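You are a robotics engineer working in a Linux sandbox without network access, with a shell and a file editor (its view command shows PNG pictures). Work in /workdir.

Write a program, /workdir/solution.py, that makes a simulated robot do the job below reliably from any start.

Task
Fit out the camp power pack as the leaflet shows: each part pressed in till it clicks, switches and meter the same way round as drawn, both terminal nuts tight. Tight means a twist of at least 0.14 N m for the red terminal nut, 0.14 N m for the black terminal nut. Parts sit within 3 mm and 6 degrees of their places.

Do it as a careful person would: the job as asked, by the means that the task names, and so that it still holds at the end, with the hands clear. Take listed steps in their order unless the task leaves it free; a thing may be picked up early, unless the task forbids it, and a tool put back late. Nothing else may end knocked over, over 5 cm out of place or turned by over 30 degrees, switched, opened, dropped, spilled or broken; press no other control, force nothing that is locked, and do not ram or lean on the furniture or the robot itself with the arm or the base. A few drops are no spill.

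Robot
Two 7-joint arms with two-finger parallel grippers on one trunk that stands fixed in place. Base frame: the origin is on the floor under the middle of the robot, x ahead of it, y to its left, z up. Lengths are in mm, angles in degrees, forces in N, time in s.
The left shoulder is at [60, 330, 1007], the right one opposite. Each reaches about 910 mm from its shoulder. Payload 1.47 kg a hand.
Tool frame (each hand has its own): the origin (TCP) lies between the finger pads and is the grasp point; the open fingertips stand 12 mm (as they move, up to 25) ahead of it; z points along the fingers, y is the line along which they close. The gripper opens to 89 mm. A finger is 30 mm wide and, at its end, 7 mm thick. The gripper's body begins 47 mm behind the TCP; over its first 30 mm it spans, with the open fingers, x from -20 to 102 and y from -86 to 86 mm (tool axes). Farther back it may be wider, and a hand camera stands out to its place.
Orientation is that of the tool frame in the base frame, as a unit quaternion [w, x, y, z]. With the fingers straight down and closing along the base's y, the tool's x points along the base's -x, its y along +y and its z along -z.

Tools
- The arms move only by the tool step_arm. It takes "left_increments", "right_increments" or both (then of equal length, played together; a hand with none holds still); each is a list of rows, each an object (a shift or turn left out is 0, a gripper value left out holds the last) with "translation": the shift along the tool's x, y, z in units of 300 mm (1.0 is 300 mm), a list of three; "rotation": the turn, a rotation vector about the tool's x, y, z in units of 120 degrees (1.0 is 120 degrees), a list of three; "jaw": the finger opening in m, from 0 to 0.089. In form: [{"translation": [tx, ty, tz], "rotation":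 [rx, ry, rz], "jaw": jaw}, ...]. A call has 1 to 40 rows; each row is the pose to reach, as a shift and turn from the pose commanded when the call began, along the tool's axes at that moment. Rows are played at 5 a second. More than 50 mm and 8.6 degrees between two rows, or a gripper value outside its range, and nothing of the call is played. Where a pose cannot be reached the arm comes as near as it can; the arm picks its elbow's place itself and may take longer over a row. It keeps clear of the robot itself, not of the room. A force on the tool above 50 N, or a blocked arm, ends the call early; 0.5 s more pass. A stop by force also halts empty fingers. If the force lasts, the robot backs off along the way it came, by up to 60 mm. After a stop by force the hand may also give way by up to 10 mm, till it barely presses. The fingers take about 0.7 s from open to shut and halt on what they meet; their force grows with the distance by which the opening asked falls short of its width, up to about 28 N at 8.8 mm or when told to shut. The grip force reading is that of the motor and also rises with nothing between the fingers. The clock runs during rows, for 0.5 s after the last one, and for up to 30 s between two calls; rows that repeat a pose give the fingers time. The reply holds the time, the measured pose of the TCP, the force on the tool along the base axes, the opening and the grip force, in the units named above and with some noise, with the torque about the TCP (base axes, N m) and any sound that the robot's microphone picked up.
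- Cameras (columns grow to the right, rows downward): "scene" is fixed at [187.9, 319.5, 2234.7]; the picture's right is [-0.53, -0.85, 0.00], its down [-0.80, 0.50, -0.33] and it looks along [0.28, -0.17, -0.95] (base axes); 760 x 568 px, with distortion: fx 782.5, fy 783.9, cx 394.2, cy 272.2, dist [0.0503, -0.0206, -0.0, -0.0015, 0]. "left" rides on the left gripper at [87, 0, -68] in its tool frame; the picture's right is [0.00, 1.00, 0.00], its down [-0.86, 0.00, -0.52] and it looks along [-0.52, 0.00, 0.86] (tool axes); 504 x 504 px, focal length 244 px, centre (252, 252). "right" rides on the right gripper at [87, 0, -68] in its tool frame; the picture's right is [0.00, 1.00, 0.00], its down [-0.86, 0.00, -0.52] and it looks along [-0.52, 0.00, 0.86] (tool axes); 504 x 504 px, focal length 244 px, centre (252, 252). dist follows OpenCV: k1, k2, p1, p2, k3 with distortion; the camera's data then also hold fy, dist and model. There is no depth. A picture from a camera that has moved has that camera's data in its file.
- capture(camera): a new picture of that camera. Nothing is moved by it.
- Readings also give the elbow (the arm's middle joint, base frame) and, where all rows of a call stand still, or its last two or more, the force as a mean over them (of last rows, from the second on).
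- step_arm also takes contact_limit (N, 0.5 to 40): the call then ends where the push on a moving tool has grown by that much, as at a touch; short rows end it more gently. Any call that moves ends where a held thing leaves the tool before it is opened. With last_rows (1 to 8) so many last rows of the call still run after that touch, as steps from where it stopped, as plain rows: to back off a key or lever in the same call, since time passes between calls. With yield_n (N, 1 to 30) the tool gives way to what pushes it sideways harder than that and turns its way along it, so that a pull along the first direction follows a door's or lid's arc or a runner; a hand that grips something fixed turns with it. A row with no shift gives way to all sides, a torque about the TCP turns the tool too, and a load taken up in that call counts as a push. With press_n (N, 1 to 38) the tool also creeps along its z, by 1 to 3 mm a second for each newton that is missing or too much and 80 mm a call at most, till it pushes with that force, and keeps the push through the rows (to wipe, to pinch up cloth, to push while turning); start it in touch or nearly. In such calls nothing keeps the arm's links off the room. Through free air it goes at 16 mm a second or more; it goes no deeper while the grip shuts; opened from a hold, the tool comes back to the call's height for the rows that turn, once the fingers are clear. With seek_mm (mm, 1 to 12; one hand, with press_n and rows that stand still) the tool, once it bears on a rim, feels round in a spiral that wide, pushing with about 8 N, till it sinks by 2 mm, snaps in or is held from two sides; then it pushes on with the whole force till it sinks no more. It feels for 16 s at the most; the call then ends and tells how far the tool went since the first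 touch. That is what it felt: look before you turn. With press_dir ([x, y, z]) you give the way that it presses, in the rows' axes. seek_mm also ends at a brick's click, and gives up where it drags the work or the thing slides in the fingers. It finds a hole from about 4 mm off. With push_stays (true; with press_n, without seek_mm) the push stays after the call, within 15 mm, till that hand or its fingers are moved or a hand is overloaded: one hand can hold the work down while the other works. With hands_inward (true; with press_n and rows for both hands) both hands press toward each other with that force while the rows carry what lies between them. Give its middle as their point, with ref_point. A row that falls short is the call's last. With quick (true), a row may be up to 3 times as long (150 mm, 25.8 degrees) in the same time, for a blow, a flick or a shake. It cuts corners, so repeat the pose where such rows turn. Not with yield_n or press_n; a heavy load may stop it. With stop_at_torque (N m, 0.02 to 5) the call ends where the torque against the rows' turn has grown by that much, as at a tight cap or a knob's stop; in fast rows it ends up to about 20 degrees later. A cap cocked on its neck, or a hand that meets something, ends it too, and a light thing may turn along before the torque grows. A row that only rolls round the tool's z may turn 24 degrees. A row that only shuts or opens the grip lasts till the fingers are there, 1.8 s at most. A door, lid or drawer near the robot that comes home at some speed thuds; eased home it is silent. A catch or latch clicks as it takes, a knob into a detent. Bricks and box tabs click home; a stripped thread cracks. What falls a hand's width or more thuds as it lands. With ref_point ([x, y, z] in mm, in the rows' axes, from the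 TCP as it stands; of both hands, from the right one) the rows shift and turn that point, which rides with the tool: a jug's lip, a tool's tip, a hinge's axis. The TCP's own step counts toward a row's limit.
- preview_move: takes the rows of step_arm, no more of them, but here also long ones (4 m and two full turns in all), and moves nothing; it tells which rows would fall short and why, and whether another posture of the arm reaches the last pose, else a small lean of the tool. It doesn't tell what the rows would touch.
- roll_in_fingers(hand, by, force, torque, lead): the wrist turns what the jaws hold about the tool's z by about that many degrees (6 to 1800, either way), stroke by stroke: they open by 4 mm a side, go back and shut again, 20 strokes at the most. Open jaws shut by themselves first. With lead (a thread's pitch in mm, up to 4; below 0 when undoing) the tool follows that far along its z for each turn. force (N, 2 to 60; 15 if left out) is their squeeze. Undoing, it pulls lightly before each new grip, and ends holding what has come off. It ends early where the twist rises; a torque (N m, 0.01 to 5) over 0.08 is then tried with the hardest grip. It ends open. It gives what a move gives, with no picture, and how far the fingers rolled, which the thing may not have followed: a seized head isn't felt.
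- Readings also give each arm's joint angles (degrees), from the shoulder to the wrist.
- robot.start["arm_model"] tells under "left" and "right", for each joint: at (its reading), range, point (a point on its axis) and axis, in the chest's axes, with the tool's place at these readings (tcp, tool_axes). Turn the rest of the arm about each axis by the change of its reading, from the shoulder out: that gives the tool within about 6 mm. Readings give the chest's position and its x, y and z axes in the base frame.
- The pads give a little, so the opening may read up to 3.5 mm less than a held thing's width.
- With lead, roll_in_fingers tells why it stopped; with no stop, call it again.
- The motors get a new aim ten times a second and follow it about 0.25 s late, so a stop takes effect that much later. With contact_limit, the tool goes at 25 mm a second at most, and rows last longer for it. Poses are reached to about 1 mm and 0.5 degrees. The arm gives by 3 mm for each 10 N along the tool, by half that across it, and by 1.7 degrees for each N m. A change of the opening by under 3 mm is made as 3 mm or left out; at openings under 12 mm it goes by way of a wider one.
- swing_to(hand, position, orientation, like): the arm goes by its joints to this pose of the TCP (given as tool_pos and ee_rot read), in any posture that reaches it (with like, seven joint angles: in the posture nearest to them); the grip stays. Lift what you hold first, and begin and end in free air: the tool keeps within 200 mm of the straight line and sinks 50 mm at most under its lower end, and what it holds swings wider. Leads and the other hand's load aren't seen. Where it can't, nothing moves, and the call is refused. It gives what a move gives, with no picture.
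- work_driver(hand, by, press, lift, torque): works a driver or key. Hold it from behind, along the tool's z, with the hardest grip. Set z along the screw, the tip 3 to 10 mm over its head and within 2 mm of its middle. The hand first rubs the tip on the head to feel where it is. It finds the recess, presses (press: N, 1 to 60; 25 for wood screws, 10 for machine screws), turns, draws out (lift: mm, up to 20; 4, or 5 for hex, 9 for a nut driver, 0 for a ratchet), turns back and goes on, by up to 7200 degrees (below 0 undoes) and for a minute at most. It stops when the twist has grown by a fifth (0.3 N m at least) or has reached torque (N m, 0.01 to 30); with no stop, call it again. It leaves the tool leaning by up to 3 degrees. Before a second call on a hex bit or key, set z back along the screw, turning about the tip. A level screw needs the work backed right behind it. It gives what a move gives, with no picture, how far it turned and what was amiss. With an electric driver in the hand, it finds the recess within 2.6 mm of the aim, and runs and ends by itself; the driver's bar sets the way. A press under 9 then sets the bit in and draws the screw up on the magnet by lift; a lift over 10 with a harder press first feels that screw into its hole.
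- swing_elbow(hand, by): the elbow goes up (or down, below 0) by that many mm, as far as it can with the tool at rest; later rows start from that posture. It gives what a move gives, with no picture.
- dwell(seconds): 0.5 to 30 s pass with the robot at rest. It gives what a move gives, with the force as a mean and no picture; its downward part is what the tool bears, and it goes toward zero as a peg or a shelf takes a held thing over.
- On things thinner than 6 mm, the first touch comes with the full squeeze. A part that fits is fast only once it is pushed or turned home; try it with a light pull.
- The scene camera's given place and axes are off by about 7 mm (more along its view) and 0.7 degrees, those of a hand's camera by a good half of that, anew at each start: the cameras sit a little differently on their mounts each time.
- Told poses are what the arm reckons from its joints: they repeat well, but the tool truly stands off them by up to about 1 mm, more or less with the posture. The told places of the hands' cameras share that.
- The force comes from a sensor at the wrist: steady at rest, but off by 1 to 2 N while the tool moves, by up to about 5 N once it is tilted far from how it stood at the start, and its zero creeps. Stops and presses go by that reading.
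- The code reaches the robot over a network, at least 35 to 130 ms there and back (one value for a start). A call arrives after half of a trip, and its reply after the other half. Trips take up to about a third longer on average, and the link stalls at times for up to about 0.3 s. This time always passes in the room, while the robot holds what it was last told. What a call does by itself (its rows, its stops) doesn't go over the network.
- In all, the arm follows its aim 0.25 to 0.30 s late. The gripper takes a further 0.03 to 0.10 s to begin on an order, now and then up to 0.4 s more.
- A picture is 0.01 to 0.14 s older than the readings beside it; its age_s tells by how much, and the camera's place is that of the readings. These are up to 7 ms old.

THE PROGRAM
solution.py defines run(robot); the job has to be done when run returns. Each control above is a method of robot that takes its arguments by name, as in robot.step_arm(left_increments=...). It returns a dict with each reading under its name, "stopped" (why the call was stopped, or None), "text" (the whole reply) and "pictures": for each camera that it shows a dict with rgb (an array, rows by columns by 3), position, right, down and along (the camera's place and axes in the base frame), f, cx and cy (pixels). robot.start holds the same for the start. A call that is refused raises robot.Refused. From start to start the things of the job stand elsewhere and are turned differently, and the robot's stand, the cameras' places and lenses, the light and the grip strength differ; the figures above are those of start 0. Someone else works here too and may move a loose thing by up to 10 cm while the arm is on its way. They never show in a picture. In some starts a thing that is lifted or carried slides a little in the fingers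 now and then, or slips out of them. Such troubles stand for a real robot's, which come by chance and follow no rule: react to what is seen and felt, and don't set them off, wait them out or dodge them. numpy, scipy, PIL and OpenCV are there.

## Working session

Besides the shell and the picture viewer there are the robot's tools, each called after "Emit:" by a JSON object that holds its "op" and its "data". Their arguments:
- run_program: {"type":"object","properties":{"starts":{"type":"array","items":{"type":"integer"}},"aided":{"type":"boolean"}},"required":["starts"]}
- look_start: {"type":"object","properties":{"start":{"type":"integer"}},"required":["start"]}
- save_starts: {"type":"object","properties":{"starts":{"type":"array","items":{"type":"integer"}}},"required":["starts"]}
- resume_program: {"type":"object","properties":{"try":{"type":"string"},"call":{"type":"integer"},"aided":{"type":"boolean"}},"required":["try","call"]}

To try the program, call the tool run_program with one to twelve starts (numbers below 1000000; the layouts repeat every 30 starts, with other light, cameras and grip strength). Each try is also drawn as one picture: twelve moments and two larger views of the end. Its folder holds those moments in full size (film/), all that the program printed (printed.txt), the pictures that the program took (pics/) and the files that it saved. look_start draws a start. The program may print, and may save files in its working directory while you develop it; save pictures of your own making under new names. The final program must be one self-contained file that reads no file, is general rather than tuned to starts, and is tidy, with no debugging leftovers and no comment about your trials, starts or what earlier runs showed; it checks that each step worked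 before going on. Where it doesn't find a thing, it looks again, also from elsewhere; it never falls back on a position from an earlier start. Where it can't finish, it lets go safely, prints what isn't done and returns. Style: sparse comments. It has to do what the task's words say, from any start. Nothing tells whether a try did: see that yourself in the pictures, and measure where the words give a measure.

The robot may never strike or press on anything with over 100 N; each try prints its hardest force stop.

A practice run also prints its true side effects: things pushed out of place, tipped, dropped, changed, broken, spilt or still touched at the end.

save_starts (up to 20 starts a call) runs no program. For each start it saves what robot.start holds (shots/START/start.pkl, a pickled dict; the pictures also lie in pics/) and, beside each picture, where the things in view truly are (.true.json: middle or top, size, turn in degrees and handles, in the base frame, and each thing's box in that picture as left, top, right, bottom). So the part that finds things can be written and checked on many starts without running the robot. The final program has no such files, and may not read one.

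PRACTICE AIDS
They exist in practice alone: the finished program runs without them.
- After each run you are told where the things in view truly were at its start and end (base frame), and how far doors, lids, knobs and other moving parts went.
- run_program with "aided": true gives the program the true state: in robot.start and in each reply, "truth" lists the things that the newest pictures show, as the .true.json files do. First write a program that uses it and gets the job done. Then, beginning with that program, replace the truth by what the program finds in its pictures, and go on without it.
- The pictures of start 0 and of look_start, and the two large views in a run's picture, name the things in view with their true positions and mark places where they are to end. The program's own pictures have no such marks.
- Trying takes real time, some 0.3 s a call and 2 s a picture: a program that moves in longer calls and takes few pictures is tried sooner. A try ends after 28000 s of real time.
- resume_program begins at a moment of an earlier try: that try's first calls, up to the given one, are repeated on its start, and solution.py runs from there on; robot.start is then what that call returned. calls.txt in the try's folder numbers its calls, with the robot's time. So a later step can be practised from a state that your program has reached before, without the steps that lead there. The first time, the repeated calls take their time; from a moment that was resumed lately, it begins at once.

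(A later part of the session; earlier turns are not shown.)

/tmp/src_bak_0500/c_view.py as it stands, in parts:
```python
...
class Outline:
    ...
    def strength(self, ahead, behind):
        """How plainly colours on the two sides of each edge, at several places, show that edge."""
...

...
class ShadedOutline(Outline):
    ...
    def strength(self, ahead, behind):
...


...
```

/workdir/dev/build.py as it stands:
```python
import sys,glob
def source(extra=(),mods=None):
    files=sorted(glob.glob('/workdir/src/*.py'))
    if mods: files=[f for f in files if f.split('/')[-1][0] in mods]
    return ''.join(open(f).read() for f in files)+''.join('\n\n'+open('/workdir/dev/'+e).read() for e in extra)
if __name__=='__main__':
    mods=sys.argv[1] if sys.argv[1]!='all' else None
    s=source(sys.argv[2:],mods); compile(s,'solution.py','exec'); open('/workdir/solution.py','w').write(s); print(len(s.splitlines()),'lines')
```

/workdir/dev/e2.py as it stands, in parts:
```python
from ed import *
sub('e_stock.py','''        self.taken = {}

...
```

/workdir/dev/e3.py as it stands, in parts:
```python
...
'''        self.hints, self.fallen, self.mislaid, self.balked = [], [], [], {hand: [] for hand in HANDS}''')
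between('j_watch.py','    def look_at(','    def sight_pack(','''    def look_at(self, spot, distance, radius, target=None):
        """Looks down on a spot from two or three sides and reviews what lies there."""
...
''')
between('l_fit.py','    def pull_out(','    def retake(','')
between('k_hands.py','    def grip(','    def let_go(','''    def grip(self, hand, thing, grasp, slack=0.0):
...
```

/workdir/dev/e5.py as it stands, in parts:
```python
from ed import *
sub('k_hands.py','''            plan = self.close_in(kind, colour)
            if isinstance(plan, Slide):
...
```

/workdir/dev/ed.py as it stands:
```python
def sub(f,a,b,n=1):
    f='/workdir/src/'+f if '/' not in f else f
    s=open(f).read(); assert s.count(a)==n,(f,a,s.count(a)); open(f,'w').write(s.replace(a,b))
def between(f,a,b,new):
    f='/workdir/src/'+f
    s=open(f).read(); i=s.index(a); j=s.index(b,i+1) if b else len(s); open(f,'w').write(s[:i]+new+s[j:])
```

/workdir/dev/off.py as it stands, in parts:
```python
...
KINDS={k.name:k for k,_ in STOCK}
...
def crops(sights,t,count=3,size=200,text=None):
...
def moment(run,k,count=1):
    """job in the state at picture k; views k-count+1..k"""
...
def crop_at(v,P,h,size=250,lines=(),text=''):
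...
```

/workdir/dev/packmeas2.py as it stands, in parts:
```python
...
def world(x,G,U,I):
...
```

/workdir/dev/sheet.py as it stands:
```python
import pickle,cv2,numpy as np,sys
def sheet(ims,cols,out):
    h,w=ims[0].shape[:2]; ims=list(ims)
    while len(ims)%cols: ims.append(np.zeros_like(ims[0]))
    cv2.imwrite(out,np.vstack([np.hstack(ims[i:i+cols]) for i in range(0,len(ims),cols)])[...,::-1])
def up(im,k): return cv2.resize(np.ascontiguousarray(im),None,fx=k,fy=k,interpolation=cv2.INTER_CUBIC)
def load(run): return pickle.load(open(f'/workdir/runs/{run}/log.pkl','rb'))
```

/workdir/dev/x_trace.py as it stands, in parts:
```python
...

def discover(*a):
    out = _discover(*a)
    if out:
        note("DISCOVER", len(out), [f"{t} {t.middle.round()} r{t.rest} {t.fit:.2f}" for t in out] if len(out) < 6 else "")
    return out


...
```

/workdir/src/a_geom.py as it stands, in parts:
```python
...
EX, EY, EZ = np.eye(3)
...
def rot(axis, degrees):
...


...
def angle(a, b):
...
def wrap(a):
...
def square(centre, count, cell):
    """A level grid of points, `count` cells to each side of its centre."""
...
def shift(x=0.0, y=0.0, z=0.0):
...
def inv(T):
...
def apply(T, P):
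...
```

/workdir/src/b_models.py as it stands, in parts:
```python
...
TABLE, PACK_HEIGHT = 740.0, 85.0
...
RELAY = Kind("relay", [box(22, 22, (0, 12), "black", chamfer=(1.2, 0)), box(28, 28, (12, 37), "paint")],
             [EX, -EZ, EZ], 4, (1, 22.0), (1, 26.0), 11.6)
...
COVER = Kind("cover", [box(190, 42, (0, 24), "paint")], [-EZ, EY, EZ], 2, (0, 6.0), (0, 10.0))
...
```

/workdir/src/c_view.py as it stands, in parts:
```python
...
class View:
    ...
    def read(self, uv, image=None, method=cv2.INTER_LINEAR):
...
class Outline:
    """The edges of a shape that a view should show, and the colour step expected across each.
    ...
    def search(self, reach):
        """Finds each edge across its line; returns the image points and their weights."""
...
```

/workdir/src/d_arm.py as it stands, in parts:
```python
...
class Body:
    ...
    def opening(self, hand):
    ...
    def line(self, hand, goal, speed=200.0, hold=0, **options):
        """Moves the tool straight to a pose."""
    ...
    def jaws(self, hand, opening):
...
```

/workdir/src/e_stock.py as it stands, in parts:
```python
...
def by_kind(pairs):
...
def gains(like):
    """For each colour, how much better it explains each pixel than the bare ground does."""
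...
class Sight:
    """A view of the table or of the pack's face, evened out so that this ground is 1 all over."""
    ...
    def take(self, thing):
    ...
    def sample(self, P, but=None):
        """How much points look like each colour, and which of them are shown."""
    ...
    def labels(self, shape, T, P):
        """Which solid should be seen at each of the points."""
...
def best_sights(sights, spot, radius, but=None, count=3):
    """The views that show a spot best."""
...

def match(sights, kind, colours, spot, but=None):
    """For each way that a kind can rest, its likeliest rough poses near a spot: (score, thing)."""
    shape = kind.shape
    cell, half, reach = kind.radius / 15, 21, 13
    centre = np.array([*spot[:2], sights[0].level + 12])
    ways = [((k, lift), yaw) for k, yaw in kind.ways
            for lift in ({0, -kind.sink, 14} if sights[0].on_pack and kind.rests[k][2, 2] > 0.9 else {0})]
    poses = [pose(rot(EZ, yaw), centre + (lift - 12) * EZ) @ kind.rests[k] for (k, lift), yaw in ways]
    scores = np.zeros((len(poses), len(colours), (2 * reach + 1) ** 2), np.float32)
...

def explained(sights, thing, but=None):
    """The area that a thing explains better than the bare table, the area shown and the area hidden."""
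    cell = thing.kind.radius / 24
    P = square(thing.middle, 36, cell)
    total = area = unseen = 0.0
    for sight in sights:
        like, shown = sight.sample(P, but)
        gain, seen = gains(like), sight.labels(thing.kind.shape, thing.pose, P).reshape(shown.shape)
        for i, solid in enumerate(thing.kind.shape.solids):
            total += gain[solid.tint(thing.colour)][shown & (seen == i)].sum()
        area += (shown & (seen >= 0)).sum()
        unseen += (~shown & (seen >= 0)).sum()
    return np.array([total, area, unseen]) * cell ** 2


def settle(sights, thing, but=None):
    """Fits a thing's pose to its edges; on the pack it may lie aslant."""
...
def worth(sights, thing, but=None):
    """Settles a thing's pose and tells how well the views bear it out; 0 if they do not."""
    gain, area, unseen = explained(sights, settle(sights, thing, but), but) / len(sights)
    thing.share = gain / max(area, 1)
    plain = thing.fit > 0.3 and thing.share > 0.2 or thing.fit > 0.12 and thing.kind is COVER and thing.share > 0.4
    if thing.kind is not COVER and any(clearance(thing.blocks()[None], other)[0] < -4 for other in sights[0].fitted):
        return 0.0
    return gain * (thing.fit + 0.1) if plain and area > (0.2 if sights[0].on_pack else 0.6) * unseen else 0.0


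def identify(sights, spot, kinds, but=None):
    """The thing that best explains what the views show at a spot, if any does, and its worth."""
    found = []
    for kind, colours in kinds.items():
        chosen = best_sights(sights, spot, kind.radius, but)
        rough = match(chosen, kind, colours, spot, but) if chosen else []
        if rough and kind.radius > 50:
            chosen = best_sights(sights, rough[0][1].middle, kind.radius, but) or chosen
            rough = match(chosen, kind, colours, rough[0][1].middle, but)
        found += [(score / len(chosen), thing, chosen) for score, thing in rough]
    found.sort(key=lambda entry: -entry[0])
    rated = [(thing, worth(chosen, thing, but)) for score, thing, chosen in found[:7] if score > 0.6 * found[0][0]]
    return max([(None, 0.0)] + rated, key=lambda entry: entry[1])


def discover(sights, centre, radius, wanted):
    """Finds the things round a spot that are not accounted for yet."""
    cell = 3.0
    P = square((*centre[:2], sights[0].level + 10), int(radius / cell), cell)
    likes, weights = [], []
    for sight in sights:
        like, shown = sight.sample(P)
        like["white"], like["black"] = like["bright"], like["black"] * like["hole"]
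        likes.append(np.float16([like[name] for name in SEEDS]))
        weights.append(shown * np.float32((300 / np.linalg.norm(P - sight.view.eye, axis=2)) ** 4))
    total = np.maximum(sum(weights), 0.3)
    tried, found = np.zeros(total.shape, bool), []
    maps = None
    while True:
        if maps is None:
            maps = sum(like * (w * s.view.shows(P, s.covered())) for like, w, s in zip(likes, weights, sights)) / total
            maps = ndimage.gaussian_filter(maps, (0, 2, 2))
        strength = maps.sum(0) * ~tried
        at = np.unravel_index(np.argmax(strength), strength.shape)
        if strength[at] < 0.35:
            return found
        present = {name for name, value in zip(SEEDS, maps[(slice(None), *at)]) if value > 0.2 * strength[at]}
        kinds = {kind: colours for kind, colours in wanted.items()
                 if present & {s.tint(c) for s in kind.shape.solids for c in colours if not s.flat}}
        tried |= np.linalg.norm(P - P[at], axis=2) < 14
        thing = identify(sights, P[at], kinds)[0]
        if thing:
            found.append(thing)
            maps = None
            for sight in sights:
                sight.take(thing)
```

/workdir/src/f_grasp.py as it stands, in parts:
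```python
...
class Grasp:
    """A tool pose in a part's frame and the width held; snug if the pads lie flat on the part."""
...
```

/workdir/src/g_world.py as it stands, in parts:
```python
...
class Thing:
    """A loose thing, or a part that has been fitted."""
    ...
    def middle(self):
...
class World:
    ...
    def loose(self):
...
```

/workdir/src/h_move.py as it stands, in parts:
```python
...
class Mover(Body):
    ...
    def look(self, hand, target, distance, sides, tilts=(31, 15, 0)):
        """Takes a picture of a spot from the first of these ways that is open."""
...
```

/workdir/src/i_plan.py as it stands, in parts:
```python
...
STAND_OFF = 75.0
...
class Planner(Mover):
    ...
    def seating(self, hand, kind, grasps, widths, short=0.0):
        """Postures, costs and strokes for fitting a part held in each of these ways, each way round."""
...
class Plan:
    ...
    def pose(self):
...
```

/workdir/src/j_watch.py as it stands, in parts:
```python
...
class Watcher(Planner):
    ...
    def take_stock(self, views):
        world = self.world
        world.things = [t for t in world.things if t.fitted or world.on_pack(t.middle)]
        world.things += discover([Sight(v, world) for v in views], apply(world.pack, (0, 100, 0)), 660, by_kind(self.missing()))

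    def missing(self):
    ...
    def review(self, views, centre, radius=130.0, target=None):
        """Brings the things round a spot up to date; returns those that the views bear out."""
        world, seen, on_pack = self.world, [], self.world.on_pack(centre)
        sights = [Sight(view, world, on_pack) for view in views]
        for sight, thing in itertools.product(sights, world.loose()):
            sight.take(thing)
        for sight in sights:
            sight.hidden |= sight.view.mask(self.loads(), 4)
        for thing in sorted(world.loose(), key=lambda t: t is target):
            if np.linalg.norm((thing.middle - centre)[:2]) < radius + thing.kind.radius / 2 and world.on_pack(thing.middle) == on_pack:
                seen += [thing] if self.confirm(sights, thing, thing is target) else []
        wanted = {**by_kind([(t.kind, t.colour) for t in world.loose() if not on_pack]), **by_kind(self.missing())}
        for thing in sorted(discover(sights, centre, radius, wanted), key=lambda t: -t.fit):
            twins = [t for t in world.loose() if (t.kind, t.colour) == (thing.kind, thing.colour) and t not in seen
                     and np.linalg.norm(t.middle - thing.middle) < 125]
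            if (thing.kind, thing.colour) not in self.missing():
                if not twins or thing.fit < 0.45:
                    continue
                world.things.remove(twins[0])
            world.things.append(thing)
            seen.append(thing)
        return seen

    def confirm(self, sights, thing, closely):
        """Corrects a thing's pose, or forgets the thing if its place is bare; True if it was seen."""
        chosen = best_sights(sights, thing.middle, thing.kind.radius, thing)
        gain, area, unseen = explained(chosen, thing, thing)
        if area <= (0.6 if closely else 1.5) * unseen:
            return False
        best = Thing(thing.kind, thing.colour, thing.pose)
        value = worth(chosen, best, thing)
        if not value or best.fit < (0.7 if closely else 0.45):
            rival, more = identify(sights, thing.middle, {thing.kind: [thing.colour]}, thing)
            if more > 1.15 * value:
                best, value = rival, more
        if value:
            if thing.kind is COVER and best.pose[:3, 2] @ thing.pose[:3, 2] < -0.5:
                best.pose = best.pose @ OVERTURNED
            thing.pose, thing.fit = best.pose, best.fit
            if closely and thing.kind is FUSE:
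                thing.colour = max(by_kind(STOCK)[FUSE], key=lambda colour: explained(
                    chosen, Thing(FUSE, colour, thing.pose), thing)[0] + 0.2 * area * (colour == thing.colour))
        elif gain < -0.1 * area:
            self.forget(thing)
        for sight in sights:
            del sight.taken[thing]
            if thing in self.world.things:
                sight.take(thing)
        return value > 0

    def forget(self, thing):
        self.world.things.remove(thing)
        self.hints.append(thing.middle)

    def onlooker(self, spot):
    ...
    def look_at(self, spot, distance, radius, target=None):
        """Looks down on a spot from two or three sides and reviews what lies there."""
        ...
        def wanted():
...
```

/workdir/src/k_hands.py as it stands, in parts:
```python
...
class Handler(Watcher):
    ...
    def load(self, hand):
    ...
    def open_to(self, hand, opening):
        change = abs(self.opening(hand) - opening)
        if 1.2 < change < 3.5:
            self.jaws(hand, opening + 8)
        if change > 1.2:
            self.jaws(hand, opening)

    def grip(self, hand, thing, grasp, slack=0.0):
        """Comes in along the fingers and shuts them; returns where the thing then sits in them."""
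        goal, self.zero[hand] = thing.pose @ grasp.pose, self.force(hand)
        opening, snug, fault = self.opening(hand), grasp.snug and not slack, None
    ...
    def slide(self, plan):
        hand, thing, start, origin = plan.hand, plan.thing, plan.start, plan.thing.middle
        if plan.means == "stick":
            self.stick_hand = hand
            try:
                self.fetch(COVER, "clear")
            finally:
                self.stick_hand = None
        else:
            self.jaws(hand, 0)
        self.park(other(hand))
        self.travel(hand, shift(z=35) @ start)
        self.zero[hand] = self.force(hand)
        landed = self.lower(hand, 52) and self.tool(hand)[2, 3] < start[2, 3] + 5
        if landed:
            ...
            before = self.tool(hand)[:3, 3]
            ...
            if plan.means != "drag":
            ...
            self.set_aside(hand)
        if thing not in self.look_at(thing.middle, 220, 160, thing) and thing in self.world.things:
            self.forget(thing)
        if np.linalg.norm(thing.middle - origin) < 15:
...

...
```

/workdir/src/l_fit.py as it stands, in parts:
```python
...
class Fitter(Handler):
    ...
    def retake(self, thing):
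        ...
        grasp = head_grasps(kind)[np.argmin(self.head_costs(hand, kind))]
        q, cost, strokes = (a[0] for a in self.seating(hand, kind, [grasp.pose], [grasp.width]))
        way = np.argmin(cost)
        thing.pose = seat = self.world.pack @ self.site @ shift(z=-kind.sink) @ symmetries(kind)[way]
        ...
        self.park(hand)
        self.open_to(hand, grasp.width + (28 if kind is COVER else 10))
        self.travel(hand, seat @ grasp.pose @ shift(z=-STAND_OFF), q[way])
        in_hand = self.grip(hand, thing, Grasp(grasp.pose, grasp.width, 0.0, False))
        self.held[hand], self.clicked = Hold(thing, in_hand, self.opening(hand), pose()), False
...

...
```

View /tmp/s.png

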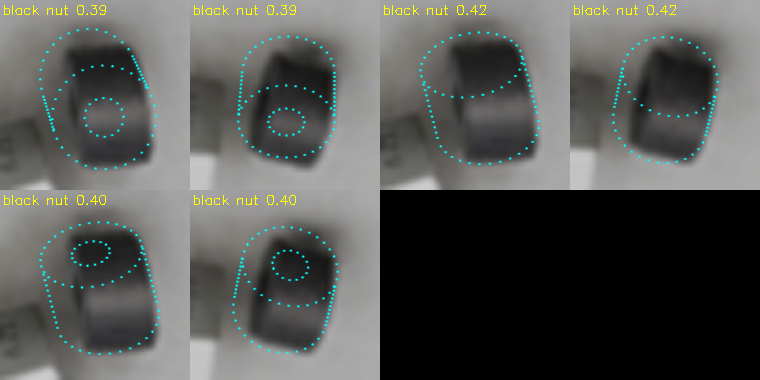

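```bash
cd /workdir; awk '/^STEP 11 /{f=1} /^STEP 12 /{f=0} f' runs/032_start61/trace.txt | grep -E "picture|CONFIRM|DISCOVER" | cut -c1-90 | sed -n 8,24p; cd dev; cat x_fault.py; ls
```

```text
CONFIRM* grey relay True  fit 0.68 moved [-11.1  -5.5] 89.5
   803 picture #134 right
CONFIRM* grey relay False  fit 0.68 moved [0. 0.] 0.0
   807 picture #135 right
CONFIRM* grey relay False  fit 0.68 moved [0. 0.] 0.0
   810 picture #136 right
   813 picture #137 right
DISCOVER 1 ['grey relay [558. -24. 758.] r1 0.79']
   817 picture #138 right
CONFIRM* grey relay False  fit 0.79 moved [0. 0.] 0.0
   821 picture #139 right
CONFIRM* grey relay False  fit 0.79 moved [0. 0.] 0.0
   825 picture #140 right
   828 picture #141 right
DISCOVER 1 ['grey relay [558. -24. 758.] r1 0.73']
   832 picture #142 right
CONFIRM* grey relay False  fit 0.73 moved [0. 0.] 0.0
FAULTS = {}
_hover, _press_in, _push_home = Fitter.hover, Fitter.press_in, Fitter.push_home


def _index(m):
    return [s[2:] for s in STEPS].index(tuple(m.site[:2, 3]))


def _drop(m, hand):
    hold = m.held[hand]
    m.jaws(hand, hold.width + 8)
    m.jaws(hand, hold.width - 12)
    m.check(hand, m.now)


def _hover2(m, hand):
    fault = FAULTS.get(_index(m))
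    if fault == "up":
        del FAULTS[_index(m)]
        m.rise(hand, max(920 - m.tool(hand)[2, 3], 1))
        note("FAULT up", m.tool(hand)[:3, 3].round())
        _drop(m, hand)
    out = _hover(m, hand)
    if fault in ("seat", "face"):
        del FAULTS[_index(m)]
        m.rise(hand, RNG.uniform(5, 25) if fault == "seat" else 55)
        if fault == "face":
            to = np.clip(m.site[:3, 3] + (*RNG.uniform(-70, 70, 2), 0), (-140, -85, 0), (140, 85, 0)) - m.site[:3, 3]
            m.line(hand, shift(*(m.world.pack[:3, :3] @ to)) @ m.tool(hand), 100, contact_limit=5)
        note("FAULT", fault, apply(inv(m.world.pack), m.tool(hand)[:3, 3]).round())
        _drop(m, hand)
        out = _hover(m, hand)
    return out


def _press_in2(m, hand, seat):
    global FIRM
    firm = FIRM
    if FAULTS.get(_index(m)) == "click":
        FIRM = (8,)
    try:
        return _press_in(m, hand, seat)
    finally:
        FIRM = firm


def _push_home2(m, hand, thing):
    if FAULTS.get(_index(m)) == "click":
        del FAULTS[_index(m)]
        note("FAULT click")
        return False
    return _push_home(m, hand, thing)


Fitter.hover, Fitter.press_in, Fitter.push_home = _hover2, _press_in2, _push_home2
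_run2 = run


def run(robot):
    global RNG
    RNG = np.random.default_rng(int(np.abs(robot.start["left_joint angles"]).sum() * 10))
    FAULTS.update(zip(RNG.permutation(20)[:6].tolist(), ("seat", "face", "face", "face", "up", "click")))
    if RNG.random() < 0.5:
        FAULTS[18] = "face"
    print("faults", FAULTS)
    _run2(robot)
allplans.sh
build.py
cal2.pkl
chk.py
dims.py
dims2.py
dims3.py
drops.pkl
e1.py
e2.py
e3.py
e4.py
e5.py
ed.py
ev.sh
ex1.py
ex2.py
ex3.py
f.sh
fits.py
geo.py
held.pkl
lib0.py
log.py
mk_drops.py
mkheld.py
off.py
ortho.py
packmeas.py
packmeas2.py
packs.pkl
pics.py
seg.sh
sheet.py
t_arm.py
t_cal.py
t_cov.py
t_cov2.py
t_cov3.py
t_cov5.py
t_cov6.py
t_drops.py
t_expo.py
t_grasp.py
t_held.py
t_hov.py
t_loc.py
t_margin.py
t_pack.py
t_pics.py
t_plan.py
t_q.py
t_rests.py
t_scan.py
t_show.py
t_stock.py
t_survey.py
t_table.py
t_tmp.py
t_why.py
t_yaw.py
t_yaw2.py
t_yaw3.py
t_yaw4.py
tr.sh
worlds
x_base.py
x_cov.py
x_drag.py
x_e1.py
x_e2.py
x_e3.py
x_e4.py
x_fault.py
x_hand.py
x_phys.py
x_prev.py
x_survey.py
x_trace.py
x_w1.py
```

```bash
cd /workdir/dev; export OMP_NUM_THREADS=1 OPENBLAS_NUM_THREADS=1; cat mk_drops.py t_drops.py; python - <<'E'
from off import *
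ims=[]
for k in (134,135,136,137):
    m,(v,)=moment('032_start61',k)
    im=np.ascontiguousarray(np.clip(v.image*165,0,255).astype(np.uint8)[::-1,::-1]); ims.append(cv2.resize(im,(336,336)))
    s=Sight(v,m.world); t=Thing(RELAY,'grey',pose(rot(EZ,0),(558,-24,740))@RELAY.rests[1])
    print(k,[x.round() for x in explained([s],t)])
    im=np.clip(s.image*165,0,255).astype(np.uint8); im[s.hidden]=im[s.hidden]*(.6,.6,1); ims.append(cv2.resize(np.ascontiguousarray(im[::-1,::-1]),(336,336)))
sheet(ims,4,'/tmp/s.png')
E
```

```text
from off import *
import re
cases=[]
for run in sorted(glob.glob('/workdir/runs/029_*')):
    run=run.split('/')[-1]; lines=open(f'/workdir/runs/{run}/trace.txt').read().splitlines()
    for i,l in enumerate(lines):
        g=re.match(r"GATHER \[\('(\w+) ([\w ]+)', array\((\[.*?\])",l)
        if not g: continue
        j=next((j for j in range(i,min(i+40,len(lines))) if lines[j].startswith('LOOK_AT')),None)
        if j is None or not any(x.startswith('FIND_PACK') for x in lines[i:j]): continue
        pics=[int(re.search(r'#(\d+)',x).group(1)) for x in lines[j:j+14] if 'picture #' in x][:2]
        cases.append((run,g.group(1),g.group(2),eval(g.group(3)),pics))
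pickle.dump(cases,open('drops.pkl','wb'))
ims=[]
for run,colour,name,spot,pics in cases:
    m,vs=moment(run,pics[-1],len(pics))
    key={'lighter outlet':'lighter','USB outlet':'usb','volt meter':'meter','relay':'relay'}.get(name,colour+' '+{'fuse':'blade','switch':'switch'}.get(name,'zzz'))
    tr=[t for t in m.now['truth'] if key in t['name'] and m.world.on_pack(np.array(t['centre'])) and not any(np.linalg.norm(f.middle[:2]-t['centre'][:2])<5 for f in m.world.things if f.fitted)]
    print(len(ims),run,colour,name,pics,[(apply(inv(m.world.pack),np.array(t['centre'])).round(),t['tilt']) for t in tr])
    P=np.array(tr[0]['centre']) if tr else np.array([*spot[:2],830])
    h=45 if tr else 130
    ims.append(np.hstack([crop_at(v,P,h,190,text=str(len(ims))) for v in (vs*2)[:2]]))
ims+=[ims[0]*0]*(-len(ims)%4)
rows=[np.hstack(ims[i:i+4]) for i in range(0,len(ims),4)]
cv2.imwrite('/tmp/o.png',np.vstack(rows[:6])[...,::-1]); cv2.imwrite('/tmp/o2.png',np.vstack(rows[6:])[...,::-1])
from off import *
cases=pickle.load(open(sys.argv[1],'rb')); ims=[]
sel=[int(a) for a in sys.argv[2].split(',')] if len(sys.argv)>2 else range(len(cases))
for i in sel:
    run,colour,name,spot,pics=cases[i]; m,vs=moment(run,pics[-1],len(pics)); w=m.world
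    key={'lighter outlet':'lighter','USB outlet':'usb','volt meter':'meter','relay':'relay'}.get(name,colour+' '+{'fuse':'blade','switch':'switch'}.get(name,'zzz'))
    tr=[t for t in m.now['truth'] if key in t['name'] and w.on_pack(np.array(t['centre'])) and not any(np.linalg.norm(f.middle[:2]-t['centre'][:2])<5 for f in w.things if f.fitted)]
    c=apply(w.pack,np.clip(apply(inv(w.pack),np.array(spot)),(-110,-50,0),(110,50,0))); t0=time.time()
    before=set(w.things); m.review(vs,c,200); new=[t for t in w.things if t not in before]
    txt=[f"{t} fit {t.fit:.2f} sh {t.share:.2f} tilt {angle(t.pose[:3,2],EZ):.0f} at {apply(inv(w.pack),t.middle).round()}" for t in new]
    print(i,name,[(apply(inv(w.pack),np.array(t['centre'])).round(),t['tilt']) for t in tr],'->',txt,f'{time.time()-t0:.1f}s')
    for t in new:
        ims.append(np.hstack([crop_at(v,t.middle,int(np.clip(1.8*t.kind.radius*v.f/np.linalg.norm(t.middle-v.eye),20,200)),190,[Outline(v,t.kind.shape,t.pose,t.colour,ground='face',floor=w.pack[2,3])],str(i)) for v in (vs*2)[:2]]))
ims+=[ims[0]*0]*(-len(ims)%4)
cv2.imwrite('/tmp/o.png',np.vstack([np.hstack(ims[i:i+4]) for i in range(0,len(ims),4)])[...,::-1])
134 [np.float64(107.0), np.float64(1516.0), np.float64(0.0)]
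135 [np.float64(-102.0), np.float64(1296.0), np.float64(0.0)]
136 [np.float64(527.0), np.float64(895.0), np.float64(0.0)]
137 [np.float64(402.0), np.float64(1221.0), np.float64(0.0)]
```

View /tmp/s.png

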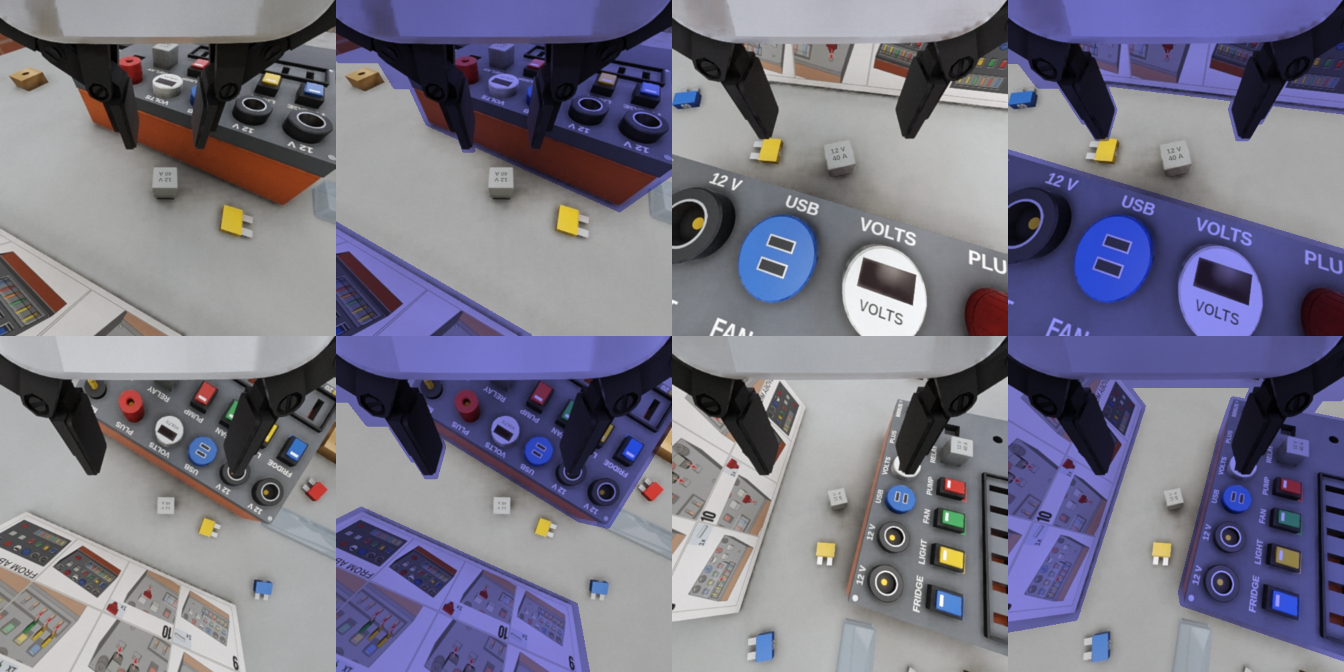

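```bash
cd /workdir/dev; export OMP_NUM_THREADS=1 OPENBLAS_NUM_THREADS=1; cp -r ../src /tmp/src_032; cat build.py; cat > t_regather.py <<'E'
from off import *
import re
# replays every look that follows a drop, and tells what is found
out=[]
for run in sys.argv[2:]:
    lines=open(f'/workdir/runs/{run}/trace.txt').read().splitlines()
    for i,l in enumerate(lines):
        g=re.match(r"GATHER \[\('(\w+) ([\w ]+)', array\((\[.*?\])",l)
        if not g or g.group(2)=='cover': continue
        spot=np.array(eval(g.group(3))); looks=[]
        for x in lines[i+1:]:
            if x.startswith('LOOK_AT'): looks.append([])
            elif 'picture #' in x and looks: looks[-1].append(int(re.search(r'#(\d+)',x).group(1)))
            elif re.match('SEARCH|RETAKE|CLOSE_IN|STEP|PLAN',x): break
        for n,pics in enumerate(looks[:2]):
            if not pics: continue
            m,vs=moment(run,pics[-1],len(pics)); w=m.world
            on=n==0 and any(x.startswith('FIND_PACK') for x in lines[i:i+3])
            c=apply(w.pack,np.clip(apply(inv(w.pack),spot),(-110,-50,0),(110,50,0))) if on else np.array([*spot[:2],TABLE])
            t0=time.time(); before=set(w.things); m.review(vs,c,200 if on else 240); new=[t for t in w.things if t not in before]
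            tr=[t for t in m.now.get('truth',[])]
            res=[]
            for t in new:
                near=min(tr,key=lambda x:np.linalg.norm(t.middle-x['centre']),default=None)
                d=np.linalg.norm(t.middle-near['centre']) if near else 99
                res.append((str(t),t.fit,t.rest,t.pose,round(d,1) if d<25 else None))
            out.append((run,pics,g.group(1)+' '+g.group(2),on,res,time.time()-t0))
pickle.dump(out,open(sys.argv[1],'wb'))
E
R=($(ls ../runs | grep -E "^0(29|30|32)")); time (python t_regather.py /tmp/o1.pkl ${R[@]:0:11} & python t_regather.py /tmp/o2.pkl ${R[@]:11}; wait)
```

```text
import sys,glob
def source(extra=(),mods=None):
    files=sorted(glob.glob('/workdir/src/*.py'))
    if mods: files=[f for f in files if f.split('/')[-1][0] in mods]
    return ''.join(open(f).read() for f in files)+''.join('\n\n'+open('/workdir/dev/'+e).read() for e in extra)
if __name__=='__main__':
    mods=sys.argv[1] if sys.argv[1]!='all' else None
    s=source(sys.argv[2:],mods); compile(s,'solution.py','exec'); open('/workdir/solution.py','w').write(s); print(len(s.splitlines()),'lines')
real	3m1.927s
user	5m19.918s
sys	0m1.278s
```

```bash
cd /workdir/dev; export OMP_NUM_THREADS=1 OPENBLAS_NUM_THREADS=1; cat > /tmp/e1.py <<'E'
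from ed import *
between('e_stock.py','def match(','def explained(','''def match(sights, kind, colours, spot, but=None, keen=False):
    """Likely rough poses of a kind near a spot, as (score, thing); if keen, many of them, on the pack also aslant."""
    shape, on_pack = kind.shape, sights[0].on_pack
    cell, half, reach = kind.radius / 15, 21, 13
    centre = np.array([*spot[:2], sights[0].level + 12])
    ways = [((k, lift), yaw, np.eye(3)) for k, yaw in kind.ways
            for lift in ({0, -kind.sink, 14} if on_pack and kind.rests[k][2, 2] > 0.9 else {0})]
    if keen and on_pack:
        ways += [((k, -3), yaw, rot(rot(EZ, side) @ EX, 25)) for k, yaw in kind.ways if yaw % 30 == 0
                 for side in range(0, 360, 60)]
    poses = []
    for (k, lift), yaw, tilt in ways:
        R = tilt @ rot(EZ, yaw) @ kind.rests[k][:3, :3]
        poses.append(pose(R, (*(centre - R @ shape.middle)[:2], sights[0].level + lift - (shape.points @ R[2]).min())))
    scores = np.zeros((len(poses), len(colours), (2 * reach + 1) ** 2), np.float32)
    for sight in sights:
        like, shown = sight.sample(square(centre, half + reach, cell), but)
        gain = gains(like)
        seen = np.array([sight.labels(shape, T, square(centre, half, cell)) for T in poses])
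        for name in {s.colour for s in shape.solids}:
            template = np.float32(np.isin(seen, [i for i, s in enumerate(shape.solids) if s.colour == name]))
            for k, colour in enumerate(colours if name == "paint" else [name]):
                windows = sliding_window_view(np.float32(gain[colour] * shown), (2 * half + 1,) * 2)
                product = template @ windows.reshape(scores.shape[2], -1).T
                scores[:, slice(k, k + 1) if name == "paint" else slice(None)] += product[:, None]
    steps, out = square(np.zeros(3), reach, cell).reshape(-1, 3), []
    for lie in sorted({way[0] for way in ways}):
        mine = [way for way in range(len(ways)) if ways[way][0] == lie]
        for _ in range(12 if keen else 2):
            if mine:
                way, k, at = np.unravel_index(np.argmax(scores[mine]), scores[mine].shape)
                way = mine[way]
                out.append((scores[way, k, at] * cell ** 2 * (1.0 if lie[0] < kind.usual or keen else 0.85),
                            Thing(kind, colours[k], shift(*steps[at]) @ poses[way])))
                mine = [w for w in mine if w != way and (keen or abs(wrap(ways[w][1] - ways[way][1])) > 20)]
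    return out


''')
sub('e_stock.py','''    gain, area, unseen = explained(sights, settle(sights, thing, but), but) / len(sights)
    thing.share''','''    gain, area, unseen = explained(sights, settle(sights, thing, but), but) / len(sights)
    if thing.colour == "grey" and not sights[0].on_pack:  # hard to tell from the table but by its edges
        gain = max(gain, (thing.fit - 0.3) * area)
    thing.share''')
sub('e_stock.py','def identify(sights, spot, kinds, but=None):','def identify(sights, spot, kinds, but=None, keen=False):')
sub('e_stock.py','rough = match(chosen, kind, colours, spot, but) if chosen','rough = match(chosen, kind, colours, spot, but, keen) if chosen')
sub('e_stock.py','''    rated = [(thing, worth(chosen, thing, but)) for score, thing, chosen in found[:7] if score > 0.6 * found[0][0]]
''','''    rated = [(thing, worth(chosen, thing, but)) for score, thing, chosen in found[:48 if keen else 7]
             if score > (0.5 if keen else 0.6) * found[0][0]]
''')
sub('e_stock.py','def discover(sights, centre, radius, wanted):','def discover(sights, centre, radius, wanted, keen=False):')
sub('e_stock.py','''    maps = None
    while True:
''','''    maps, looks = None, 0
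    while looks < (5 if keen else np.inf):
''')
sub('e_stock.py','''        if strength[at] < 0.35:
            return found
''','''        if strength[at] < 0.35:
            break
''')
sub('e_stock.py','''        thing = identify(sights, P[at], kinds)[0]
        if thing:
            found.append(thing)
            maps = None
            for sight in sights:
                sight.take(thing)''','''        thing, looks = identify(sights, P[at], kinds, keen=keen)[0], looks + bool(kinds)
        if thing and (thing.fit > 0.42 or not keen):
            found.append(thing)
            maps = None
            for sight in sights:
                sight.take(thing)
    return sorted(found, key=lambda t: -t.fit)''')
sub('j_watch.py','''        world.things += discover([Sight(v, world) for v in views], apply(world.pack, (0, 100, 0)), 660, by_kind(self.missing()))
''','''        sights = [Sight(view, world) for view in views]
        world.things += self.newcomers(sights, apply(world.pack, (0, 100, 0)), 660, by_kind(self.missing()))

    def newcomers(self, sights, centre, radius, wanted):
        """The things round a spot that are not accounted for; small parts still missing get a keener look."""
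        found = discover(sights, centre, radius, wanted)
        missing, doubtful = [(kind, colour) for kind, colour in self.missing() if kind.radius < 30], []
        for thing in found:
            if (thing.kind, thing.colour) in missing and thing.fit > 0.5:
                missing.remove((thing.kind, thing.colour))
            elif thing.kind.radius < 30 and thing.fit < 0.62:
                doubtful.append(thing)
        for sight, thing in itertools.product(sights, doubtful):
            del sight.taken[thing]
        for thing in discover(sights, centre, radius, by_kind(missing), keen=True) if missing else ():
            rivals = [t for t in doubtful if np.linalg.norm(t.middle - thing.middle) < 20]
            if (thing.kind, thing.colour) in missing and all(thing.fit > t.fit for t in rivals):
                missing.remove((thing.kind, thing.colour))
                found = [t for t in found if t not in rivals] + [thing]
        return sorted(found, key=lambda t: -t.fit)
''')
sub('j_watch.py','for thing in sorted(discover(sights, centre, radius, wanted), key=lambda t: -t.fit):','for thing in self.newcomers(sights, centre, radius, wanted):')
sub('e_stock.py','''    return sorted(found, key=lambda t: -t.fit)''','''    return sorted(found, key=lambda t: -t.fit)''')
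sub('j_watch.py','''            rival, more = identify(sights, thing.middle, {thing.kind: [thing.colour]}, thing)
''','''            keen = closely and best.fit < 0.45 and thing.kind.radius < 30
            rival, more = identify(sights, thing.middle, {thing.kind: [thing.colour]}, thing, keen)
''')
sub('j_watch.py','''        self.world.things.remove(thing)
        self.hints.append(thing.middle)
''','''        if thing in self.world.things:
            self.world.things.remove(thing)
            self.hints.append(thing.middle)
''')
sub('k_hands.py','''        if thing not in self.look_at(thing.middle, 220, 160, thing) and thing in self.world.things:
''','''        if thing not in self.look_at(thing.middle, 220, 160, thing):
''')
E
PYTHONPATH=. python /tmp/e1.py; sed -i 's/^def discover(\*a):/def discover(*a, **k):/; s/out = _discover(\*a)/out = _discover(*a, **k)/; s/note("DISCOVER", len(out)/note("DISCOVER" + "!" * bool(k), len(out)/' x_trace.py
R=($(ls ../runs | grep -E "^0(29|30|32)")); time (python t_regather.py /tmp/n1.pkl ${R[@]:0:11} & python t_regather.py /tmp/n2.pkl ${R[@]:11}; wait)
```

```text
real	5m1.066s
user	7m52.448s
sys	0m1.155s
```

```bash
cd /workdir/dev; export OMP_NUM_THREADS=1 OPENBLAS_NUM_THREADS=1; cat > t_regcmp.py <<'E'
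from off import *
L=lambda p:sum([pickle.load(open(f'/tmp/{p}{i}.pkl','rb')) for i in (1,2)],[])
o,n=L('o'),L('n'); ims=[]
f=lambda r:[(x[0],round(x[1],2),x[2],x[4]) for x in r]
print(len(o),'found',sum(bool(x[4]) for x in o),sum(bool(x[4]) for x in n),'max time',round(max(x[5] for x in n)))
for a,b in zip(o,n):
    if f(a[4])!=f(b[4]):
        print(len(ims)//2,a[0],a[1],a[2],'pack' if a[3] else 'table',str(f(a[4])).replace('np.float64',''),'->',str(f(b[4])).replace('np.float64',''),round(b[5]))
        m,vs=moment(a[0],a[1][-1],len(a[1]))
        for name,fit,rest,T,_ in b[4][:1]:
            col,kn=name.split(' ',1); t=Thing(KINDS[kn],col,T); k=len(ims)//2
            ims+=[crop_at(v,t.middle,int(np.clip(1.9*t.kind.radius*v.f/np.linalg.norm(t.middle-v.eye),20,200)),150,[Outline(v,t.kind.shape,t.pose,t.colour,ground='face' if a[3] else 'table',floor=m.world.pack[2,3]*a[3])],f'{k} {fit:.2f}') for v in (vs*2)[:2]]
sheet(ims,8,'/tmp/s.png')
E
python t_regcmp.py
```

```text
161 found 89 91 max time 27
0 029_start33 [65, 66] black lighter outlet pack [('black lighter outlet', 0.37, 0, None)] -> [('black lighter outlet', 0.63, 1, None)] 3
1 029_start35 [94, 95] yellow switch pack [('yellow switch', 0.32, 1, (11.4))] -> [('yellow switch', 0.67, 5, (1.2))] 4
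2 029_start53 [37, 38] black lighter outlet pack [('black lighter outlet', 0.42, 2, (5.9))] -> [('black lighter outlet', 0.75, 0, (1.4))] 3
3 030_start38 [131, 132, 133] blue fuse pack [('blue fuse', 0.31, 3, (3.3))] -> [('blue fuse', 0.42, 3, (7.6))] 15
4 030_start39 [68, 69, 70] red switch pack [] -> [('red switch', 0.64, 5, (2.3))] 7
5 030_start39 [114, 115] grey relay table [('grey relay', 0.49, 0, (9.5))] -> [('grey relay', 0.74, 0, (1.0))] 1
6 030_start40 [90, 91, 92] red switch pack [('red switch', 0.41, 5, (1.6))] -> [('red switch', 0.6, 5, (1.1))] 6
7 030_start41 [61, 62, 63] red switch pack [] -> [('red switch', 0.53, 5, (1.6))] 6
8 030_start45 [69, 70, 71] yellow switch pack [('yellow switch', 0.37, 2, (3.8))] -> [('yellow switch', 0.74, 2, (1.2))] 6
9 030_start46 [109, 110, 111] green fuse pack [('green fuse', 0.41, 0, (1.0))] -> [('green fuse', 0.43, 0, (1.0))] 16
10 032_start61 [24, 25] black nut table [('black nut', 0.42, 0, None)] -> [('black nut', 0.46, 1, None)] 1
```

View /tmp/s.png

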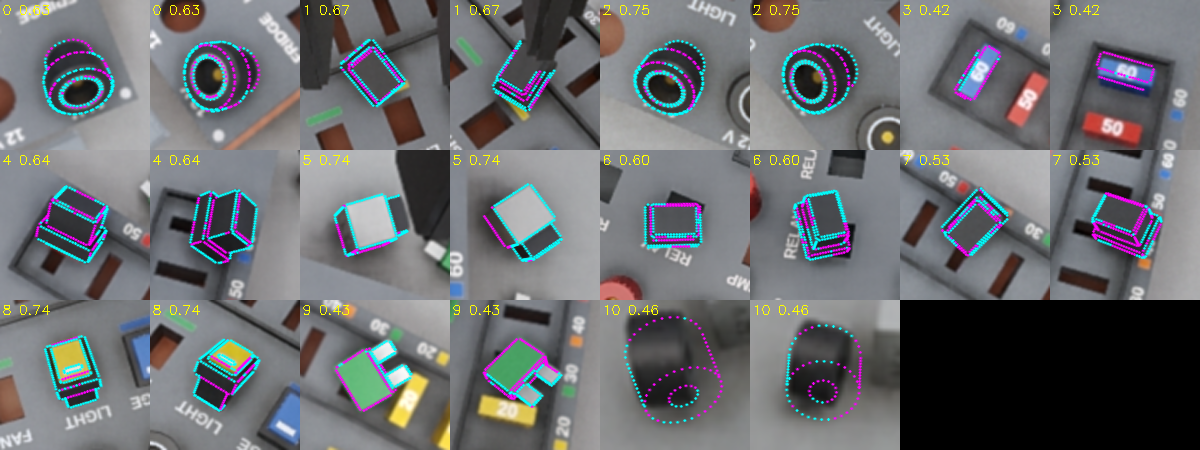

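```bash
cd /workdir/dev; export OMP_NUM_THREADS=1 OPENBLAS_NUM_THREADS=1; sed -i 's/range(12 if keen else 2)/range(24 if keen else 2)/' ../src/e_stock.py; cat > t_why.py <<'E'
from off import *
# t_why.py RUN first last x y KIND colour [pack]
run=sys.argv[1]; a,b=map(int,sys.argv[2:4]); spot=np.array([float(sys.argv[4]),float(sys.argv[5]),TABLE+10]); kind=KINDS[sys.argv[6]]; col=sys.argv[7]
m,vs=moment(run,b,b-a+1); w=m.world; on=len(sys.argv)>8
if on: spot[2]=835
w.things=[t for t in w.things if np.linalg.norm(t.middle[:2]-spot[:2])>15]
sights=[Sight(v,w,on) for v in vs]
for s in sights:
    for t in w.loose(): s.take(t)
ims=[]
ch=best_sights(sights,spot,kind.radius); res=[]
for i,(score,t) in enumerate(sorted(match(ch,kind,[col],spot,keen=True),key=lambda e:-e[0])[:60]):
    v=worth(ch,t); res.append((t.fit,i,score/len(ch),v,t))
for fit,i,score,v,t in sorted(res,key=lambda r:-r[0])[:4]:
    print('rank',i,'rest',t.rest,'rough %.0f/%.0f'%(score,res[0][2]),t.middle.round(1),'tilt %.0f'%angle(t.pose[:3,2],EZ),'worth %.0f/%.0f fit %.2f share %.2f'%(v,max(r[3] for r in res),t.fit,t.share),explained(ch,t).round())
    ims+=crops(sights,t,count=2,size=190)
sheet(ims,8,'/tmp/s.png')
E
python t_why.py 032_start61 24 25 340 -515 nut black; cp /tmp/s.png /tmp/s1.png; python t_why.py 032_start66 78 80 511 -168 relay grey pack; python -c "
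import cv2,numpy as np; cv2.imwrite('/tmp/s.png',np.vstack([cv2.imread('/tmp/s1.png'),cv2.imread('/tmp/s.png')]))"
```

```text
rank 19 rest 1 rough 838/983 [ 340.8 -520.9  754. ] tilt 90 worth 696/696 fit 0.77 share 0.97 [1592. 1640.    0.]
rank 24 rest 1 rough 718/983 [ 340.9 -520.9  754. ] tilt 90 worth 690/696 fit 0.77 share 0.97 [1583. 1633.    0.]
rank 20 rest 1 rough 836/983 [ 340.7 -520.8  754. ] tilt 90 worth 685/696 fit 0.75 share 0.97 [1602. 1645.    0.]
rank 23 rest 1 rough 718/983 [ 340.8 -520.8  754. ] tilt 90 worth 672/696 fit 0.75 share 0.97 [1590. 1635.    0.]
rank 13 rest 1 rough 1088/1169 [ 508.  -167.7  841.4] tilt 29 worth 997/997 fit 0.75 share 0.93 [3519. 3781.  292.]
rank 2 rest 1 rough 1152/1169 [ 508.  -167.8  841.6] tilt 29 worth 970/997 fit 0.73 share 0.93 [3506. 3785.  289.]
rank 5 rest 1 rough 1107/1169 [ 508.  -167.8  841.6] tilt 28 worth 962/997 fit 0.72 share 0.93 [3510. 3778.  286.]
rank 3 rest 1 rough 1152/1169 [ 508.  -167.8  841.6] tilt 29 worth 960/997 fit 0.72 share 0.93 [3508. 3786.  288.]
```

View /tmp/s.png

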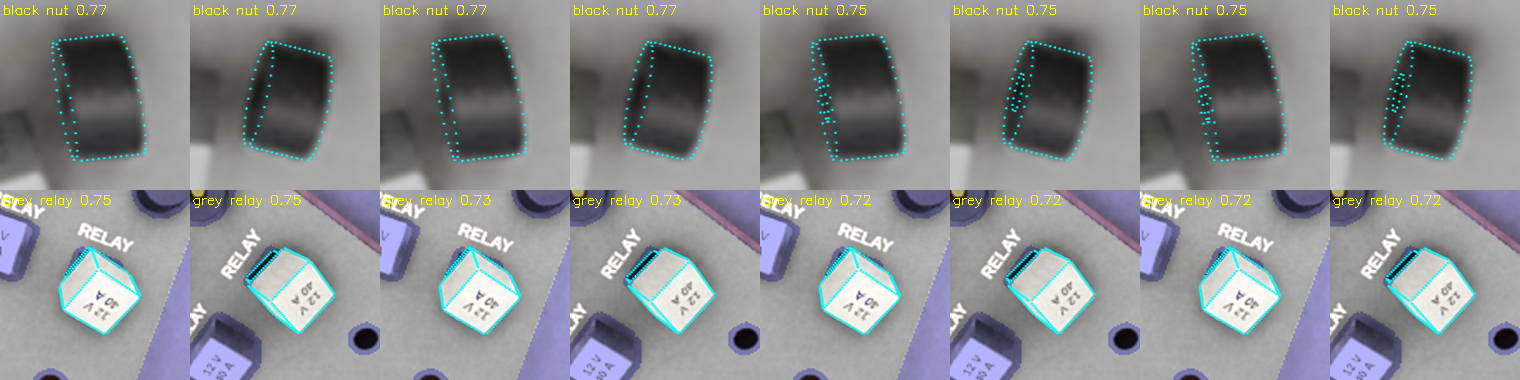

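```bash
cd /workdir/dev; export OMP_NUM_THREADS=1 OPENBLAS_NUM_THREADS=1; cat > /tmp/e1.py <<'E'
from ed import *
sub('e_stock.py','''        kinds = {kind: colours for kind, colours in wanted.items()
''','''        present |= {"grey"} if "white" in present else set()
        kinds = {kind: colours for kind, colours in wanted.items()
''')
sub('k_hands.py','''            self.jaws(hand, opening)
        self.line(hand, goal @ shift(z=-STAND_OFF), 100)
''','''            self.jaws(hand, opening)
        if self.now[hand + "_gripper_force"] > 8:  # something is wedged between the fingers
            self.jaws(hand, self.opening(hand) + 10)
        self.line(hand, goal @ shift(z=-STAND_OFF), 100)
''')
sub('l_fit.py','''        q, cost, strokes = (a[0] for a in self.seating(hand, kind, [grasp.pose], [grasp.width]))
        way''','''        for spread in (18, 12, 6, 0):
            q, cost, strokes = (a[0] for a in self.seating(hand, kind, [grasp.pose], [grasp.width + spread]))
            if np.isfinite(cost.min()):
                break
        way''')
sub('l_fit.py','''grasp.width + (28 if kind is COVER else 10))''','''grasp.width + spread + 10)''')
sub('l_fit.py','''Grasp(grasp.pose, grasp.width, 0.0, False))''','''Grasp(grasp.pose, grasp.width, 0.0, False), 9.0)''')
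E
PYTHONPATH=. python /tmp/e1.py; cd ..; for n in 60 62 64 66 67 69; do echo "== $n"; grep -nE "TROUBLE in (take|hand_over|close_in|lay_down|fit|slide)" runs/032_start$n/trace.txt | cut -c1-130; done; awk '/^STEP 2 /{f=1} f' runs/032_start60/trace.txt | sed -E "s/ q=\[[^]]*\]//; s/ +/ /g; s/,//g" | awk '/^STEP 4/{exit} 1' | grep -B7 -A3 TROUBLE | cut -c1-160 | head -70
```

```text
== 60
340:TROUBLE in fit: the right arm stopped short
371:TROUBLE in take: the fingers did not close as expected on the black lighter outlet
400:TROUBLE in fit: out of reach
1205:TROUBLE in take: the fingers did not close as expected on the orange fuse
== 62
685:TROUBLE in fit: out of reach
1270:TROUBLE in fit: the orange fuse slid in the fingers
== 64
429:TROUBLE in take: the fingers did not close as expected on the blue switch
1037:TROUBLE in fit: the green fuse slid in the fingers
== 66
170:TROUBLE in take: the fingers did not close as expected on the black nut
615:TROUBLE in hand_over: the switch's mark is not to be seen
667:TROUBLE in fit: the green switch slid in the fingers
932:TROUBLE in fit: the grey relay slipped out of the fingers
1163:TROUBLE in close_in: the grey relay is not to be seen
== 67
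430:TROUBLE in take: the fingers did not close as expected on the blue switch
== 69
863:TROUBLE in fit: the grey relay does not go into its place
1244:TROUBLE in take: the fingers did not close as expected on the red fuse
 286 [551|806] r {'contact_limit': 5.0} p=[671.8 -479.4 787.5] f=[-0.2 0.4 0.0] o=49.9/0.2 
 287 [553|808] r p=[671.8 -479.6 787.8] f=[-0.1 0.4 0.2] o=36.0/28.2 
 288 [554|810] r p=[671.1 -480.3 832.6] f=[-0.2 0.2 -0.5] o=36.0/27.9 
FIT
 289 [555|812] r p=[671.5 -480.5 916.5] f=[-0.2 0.5 -0.4] o=36.0/28.0 
 290 [558|815] swing r p=[710.6 120.0 915.8] f=[0.0 0.2 -0.4] o=36.0/28.1 
 291 [559|816] r p=[725.5 131.8 892.8] f=[-0.6 0.2 1.7] o=36.0/27.5 
TROUBLE in fit: the right arm stopped short
RECOVER
 292 [561|820] r {'contact_limit': 12.0} p=[724.4 131.0 922.1] f=[0.0 0.7 -0.4] o=36.0/28.0 
PULL_OUT True (0.0s)
--
CONFIRM* black lighter outlet True fit 0.73 moved [0.9 0.1] 0.4
TAKE
 309 [590|854] l p=[588.8 -207.7 829.6] f=[-1.2 -1.1 0.0] o=49.9/0.1 
 310 [593|857] l {'contact_limit': 5.0} p=[594.1 -224.7 786.5] f=[-0.9 -1.0 0.1] o=49.9/0.2 
 311 [594|858] l p=[594.1 -224.7 786.5] f=[-0.9 -1.0 0.1] o=24.0/0.1 
 312 [596|859] l p=[594.1 -224.7 786.5] f=[-1.0 -1.1 0.1] o=49.9/0.1 
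 313 [597|860] l p=[586.3 -196.7 856.0] f=[-0.8 -1.2 0.4] o=49.9/0.0 
TROUBLE in take: the fingers did not close as expected on the black lighter outlet
RECOVER
 314 [599|862] l {'contact_limit': 12.0} p=[585.9 -196.5 891.5] f=[-1.1 -1.1 -0.1] o=49.9/0.0 
PULL_OUT True (0.0s)
--
CONFIRM* black lighter outlet True fit 0.68 moved [-0.6 0.4] 1.4
TAKE
 329 [629|891] r p=[627.8 -296.1 829.3] f=[0.1 0.1 0.2] o=49.9/0.2 
 330 [632|893] r {'contact_limit': 5.0} p=[615.3 -309.0 788.0] f=[0.0 0.1 0.1] o=49.9/0.1 
 331 [633|895] r p=[615.3 -308.9 788.0] f=[0.1 0.1 0.1] o=36.0/27.7 
 332 [634|897] r p=[615.1 -308.5 832.8] f=[0.2 0.1 -0.2] o=36.0/28.1 
FIT
TROUBLE in fit: out of reach
RECOVER
 333 [636|900] r {'contact_limit': 12.0} p=[615.4 -308.9 868.1] f=[0.2 0.2 -0.2] o=36.0/27.6 
PULL_OUT True (0.0s)
```

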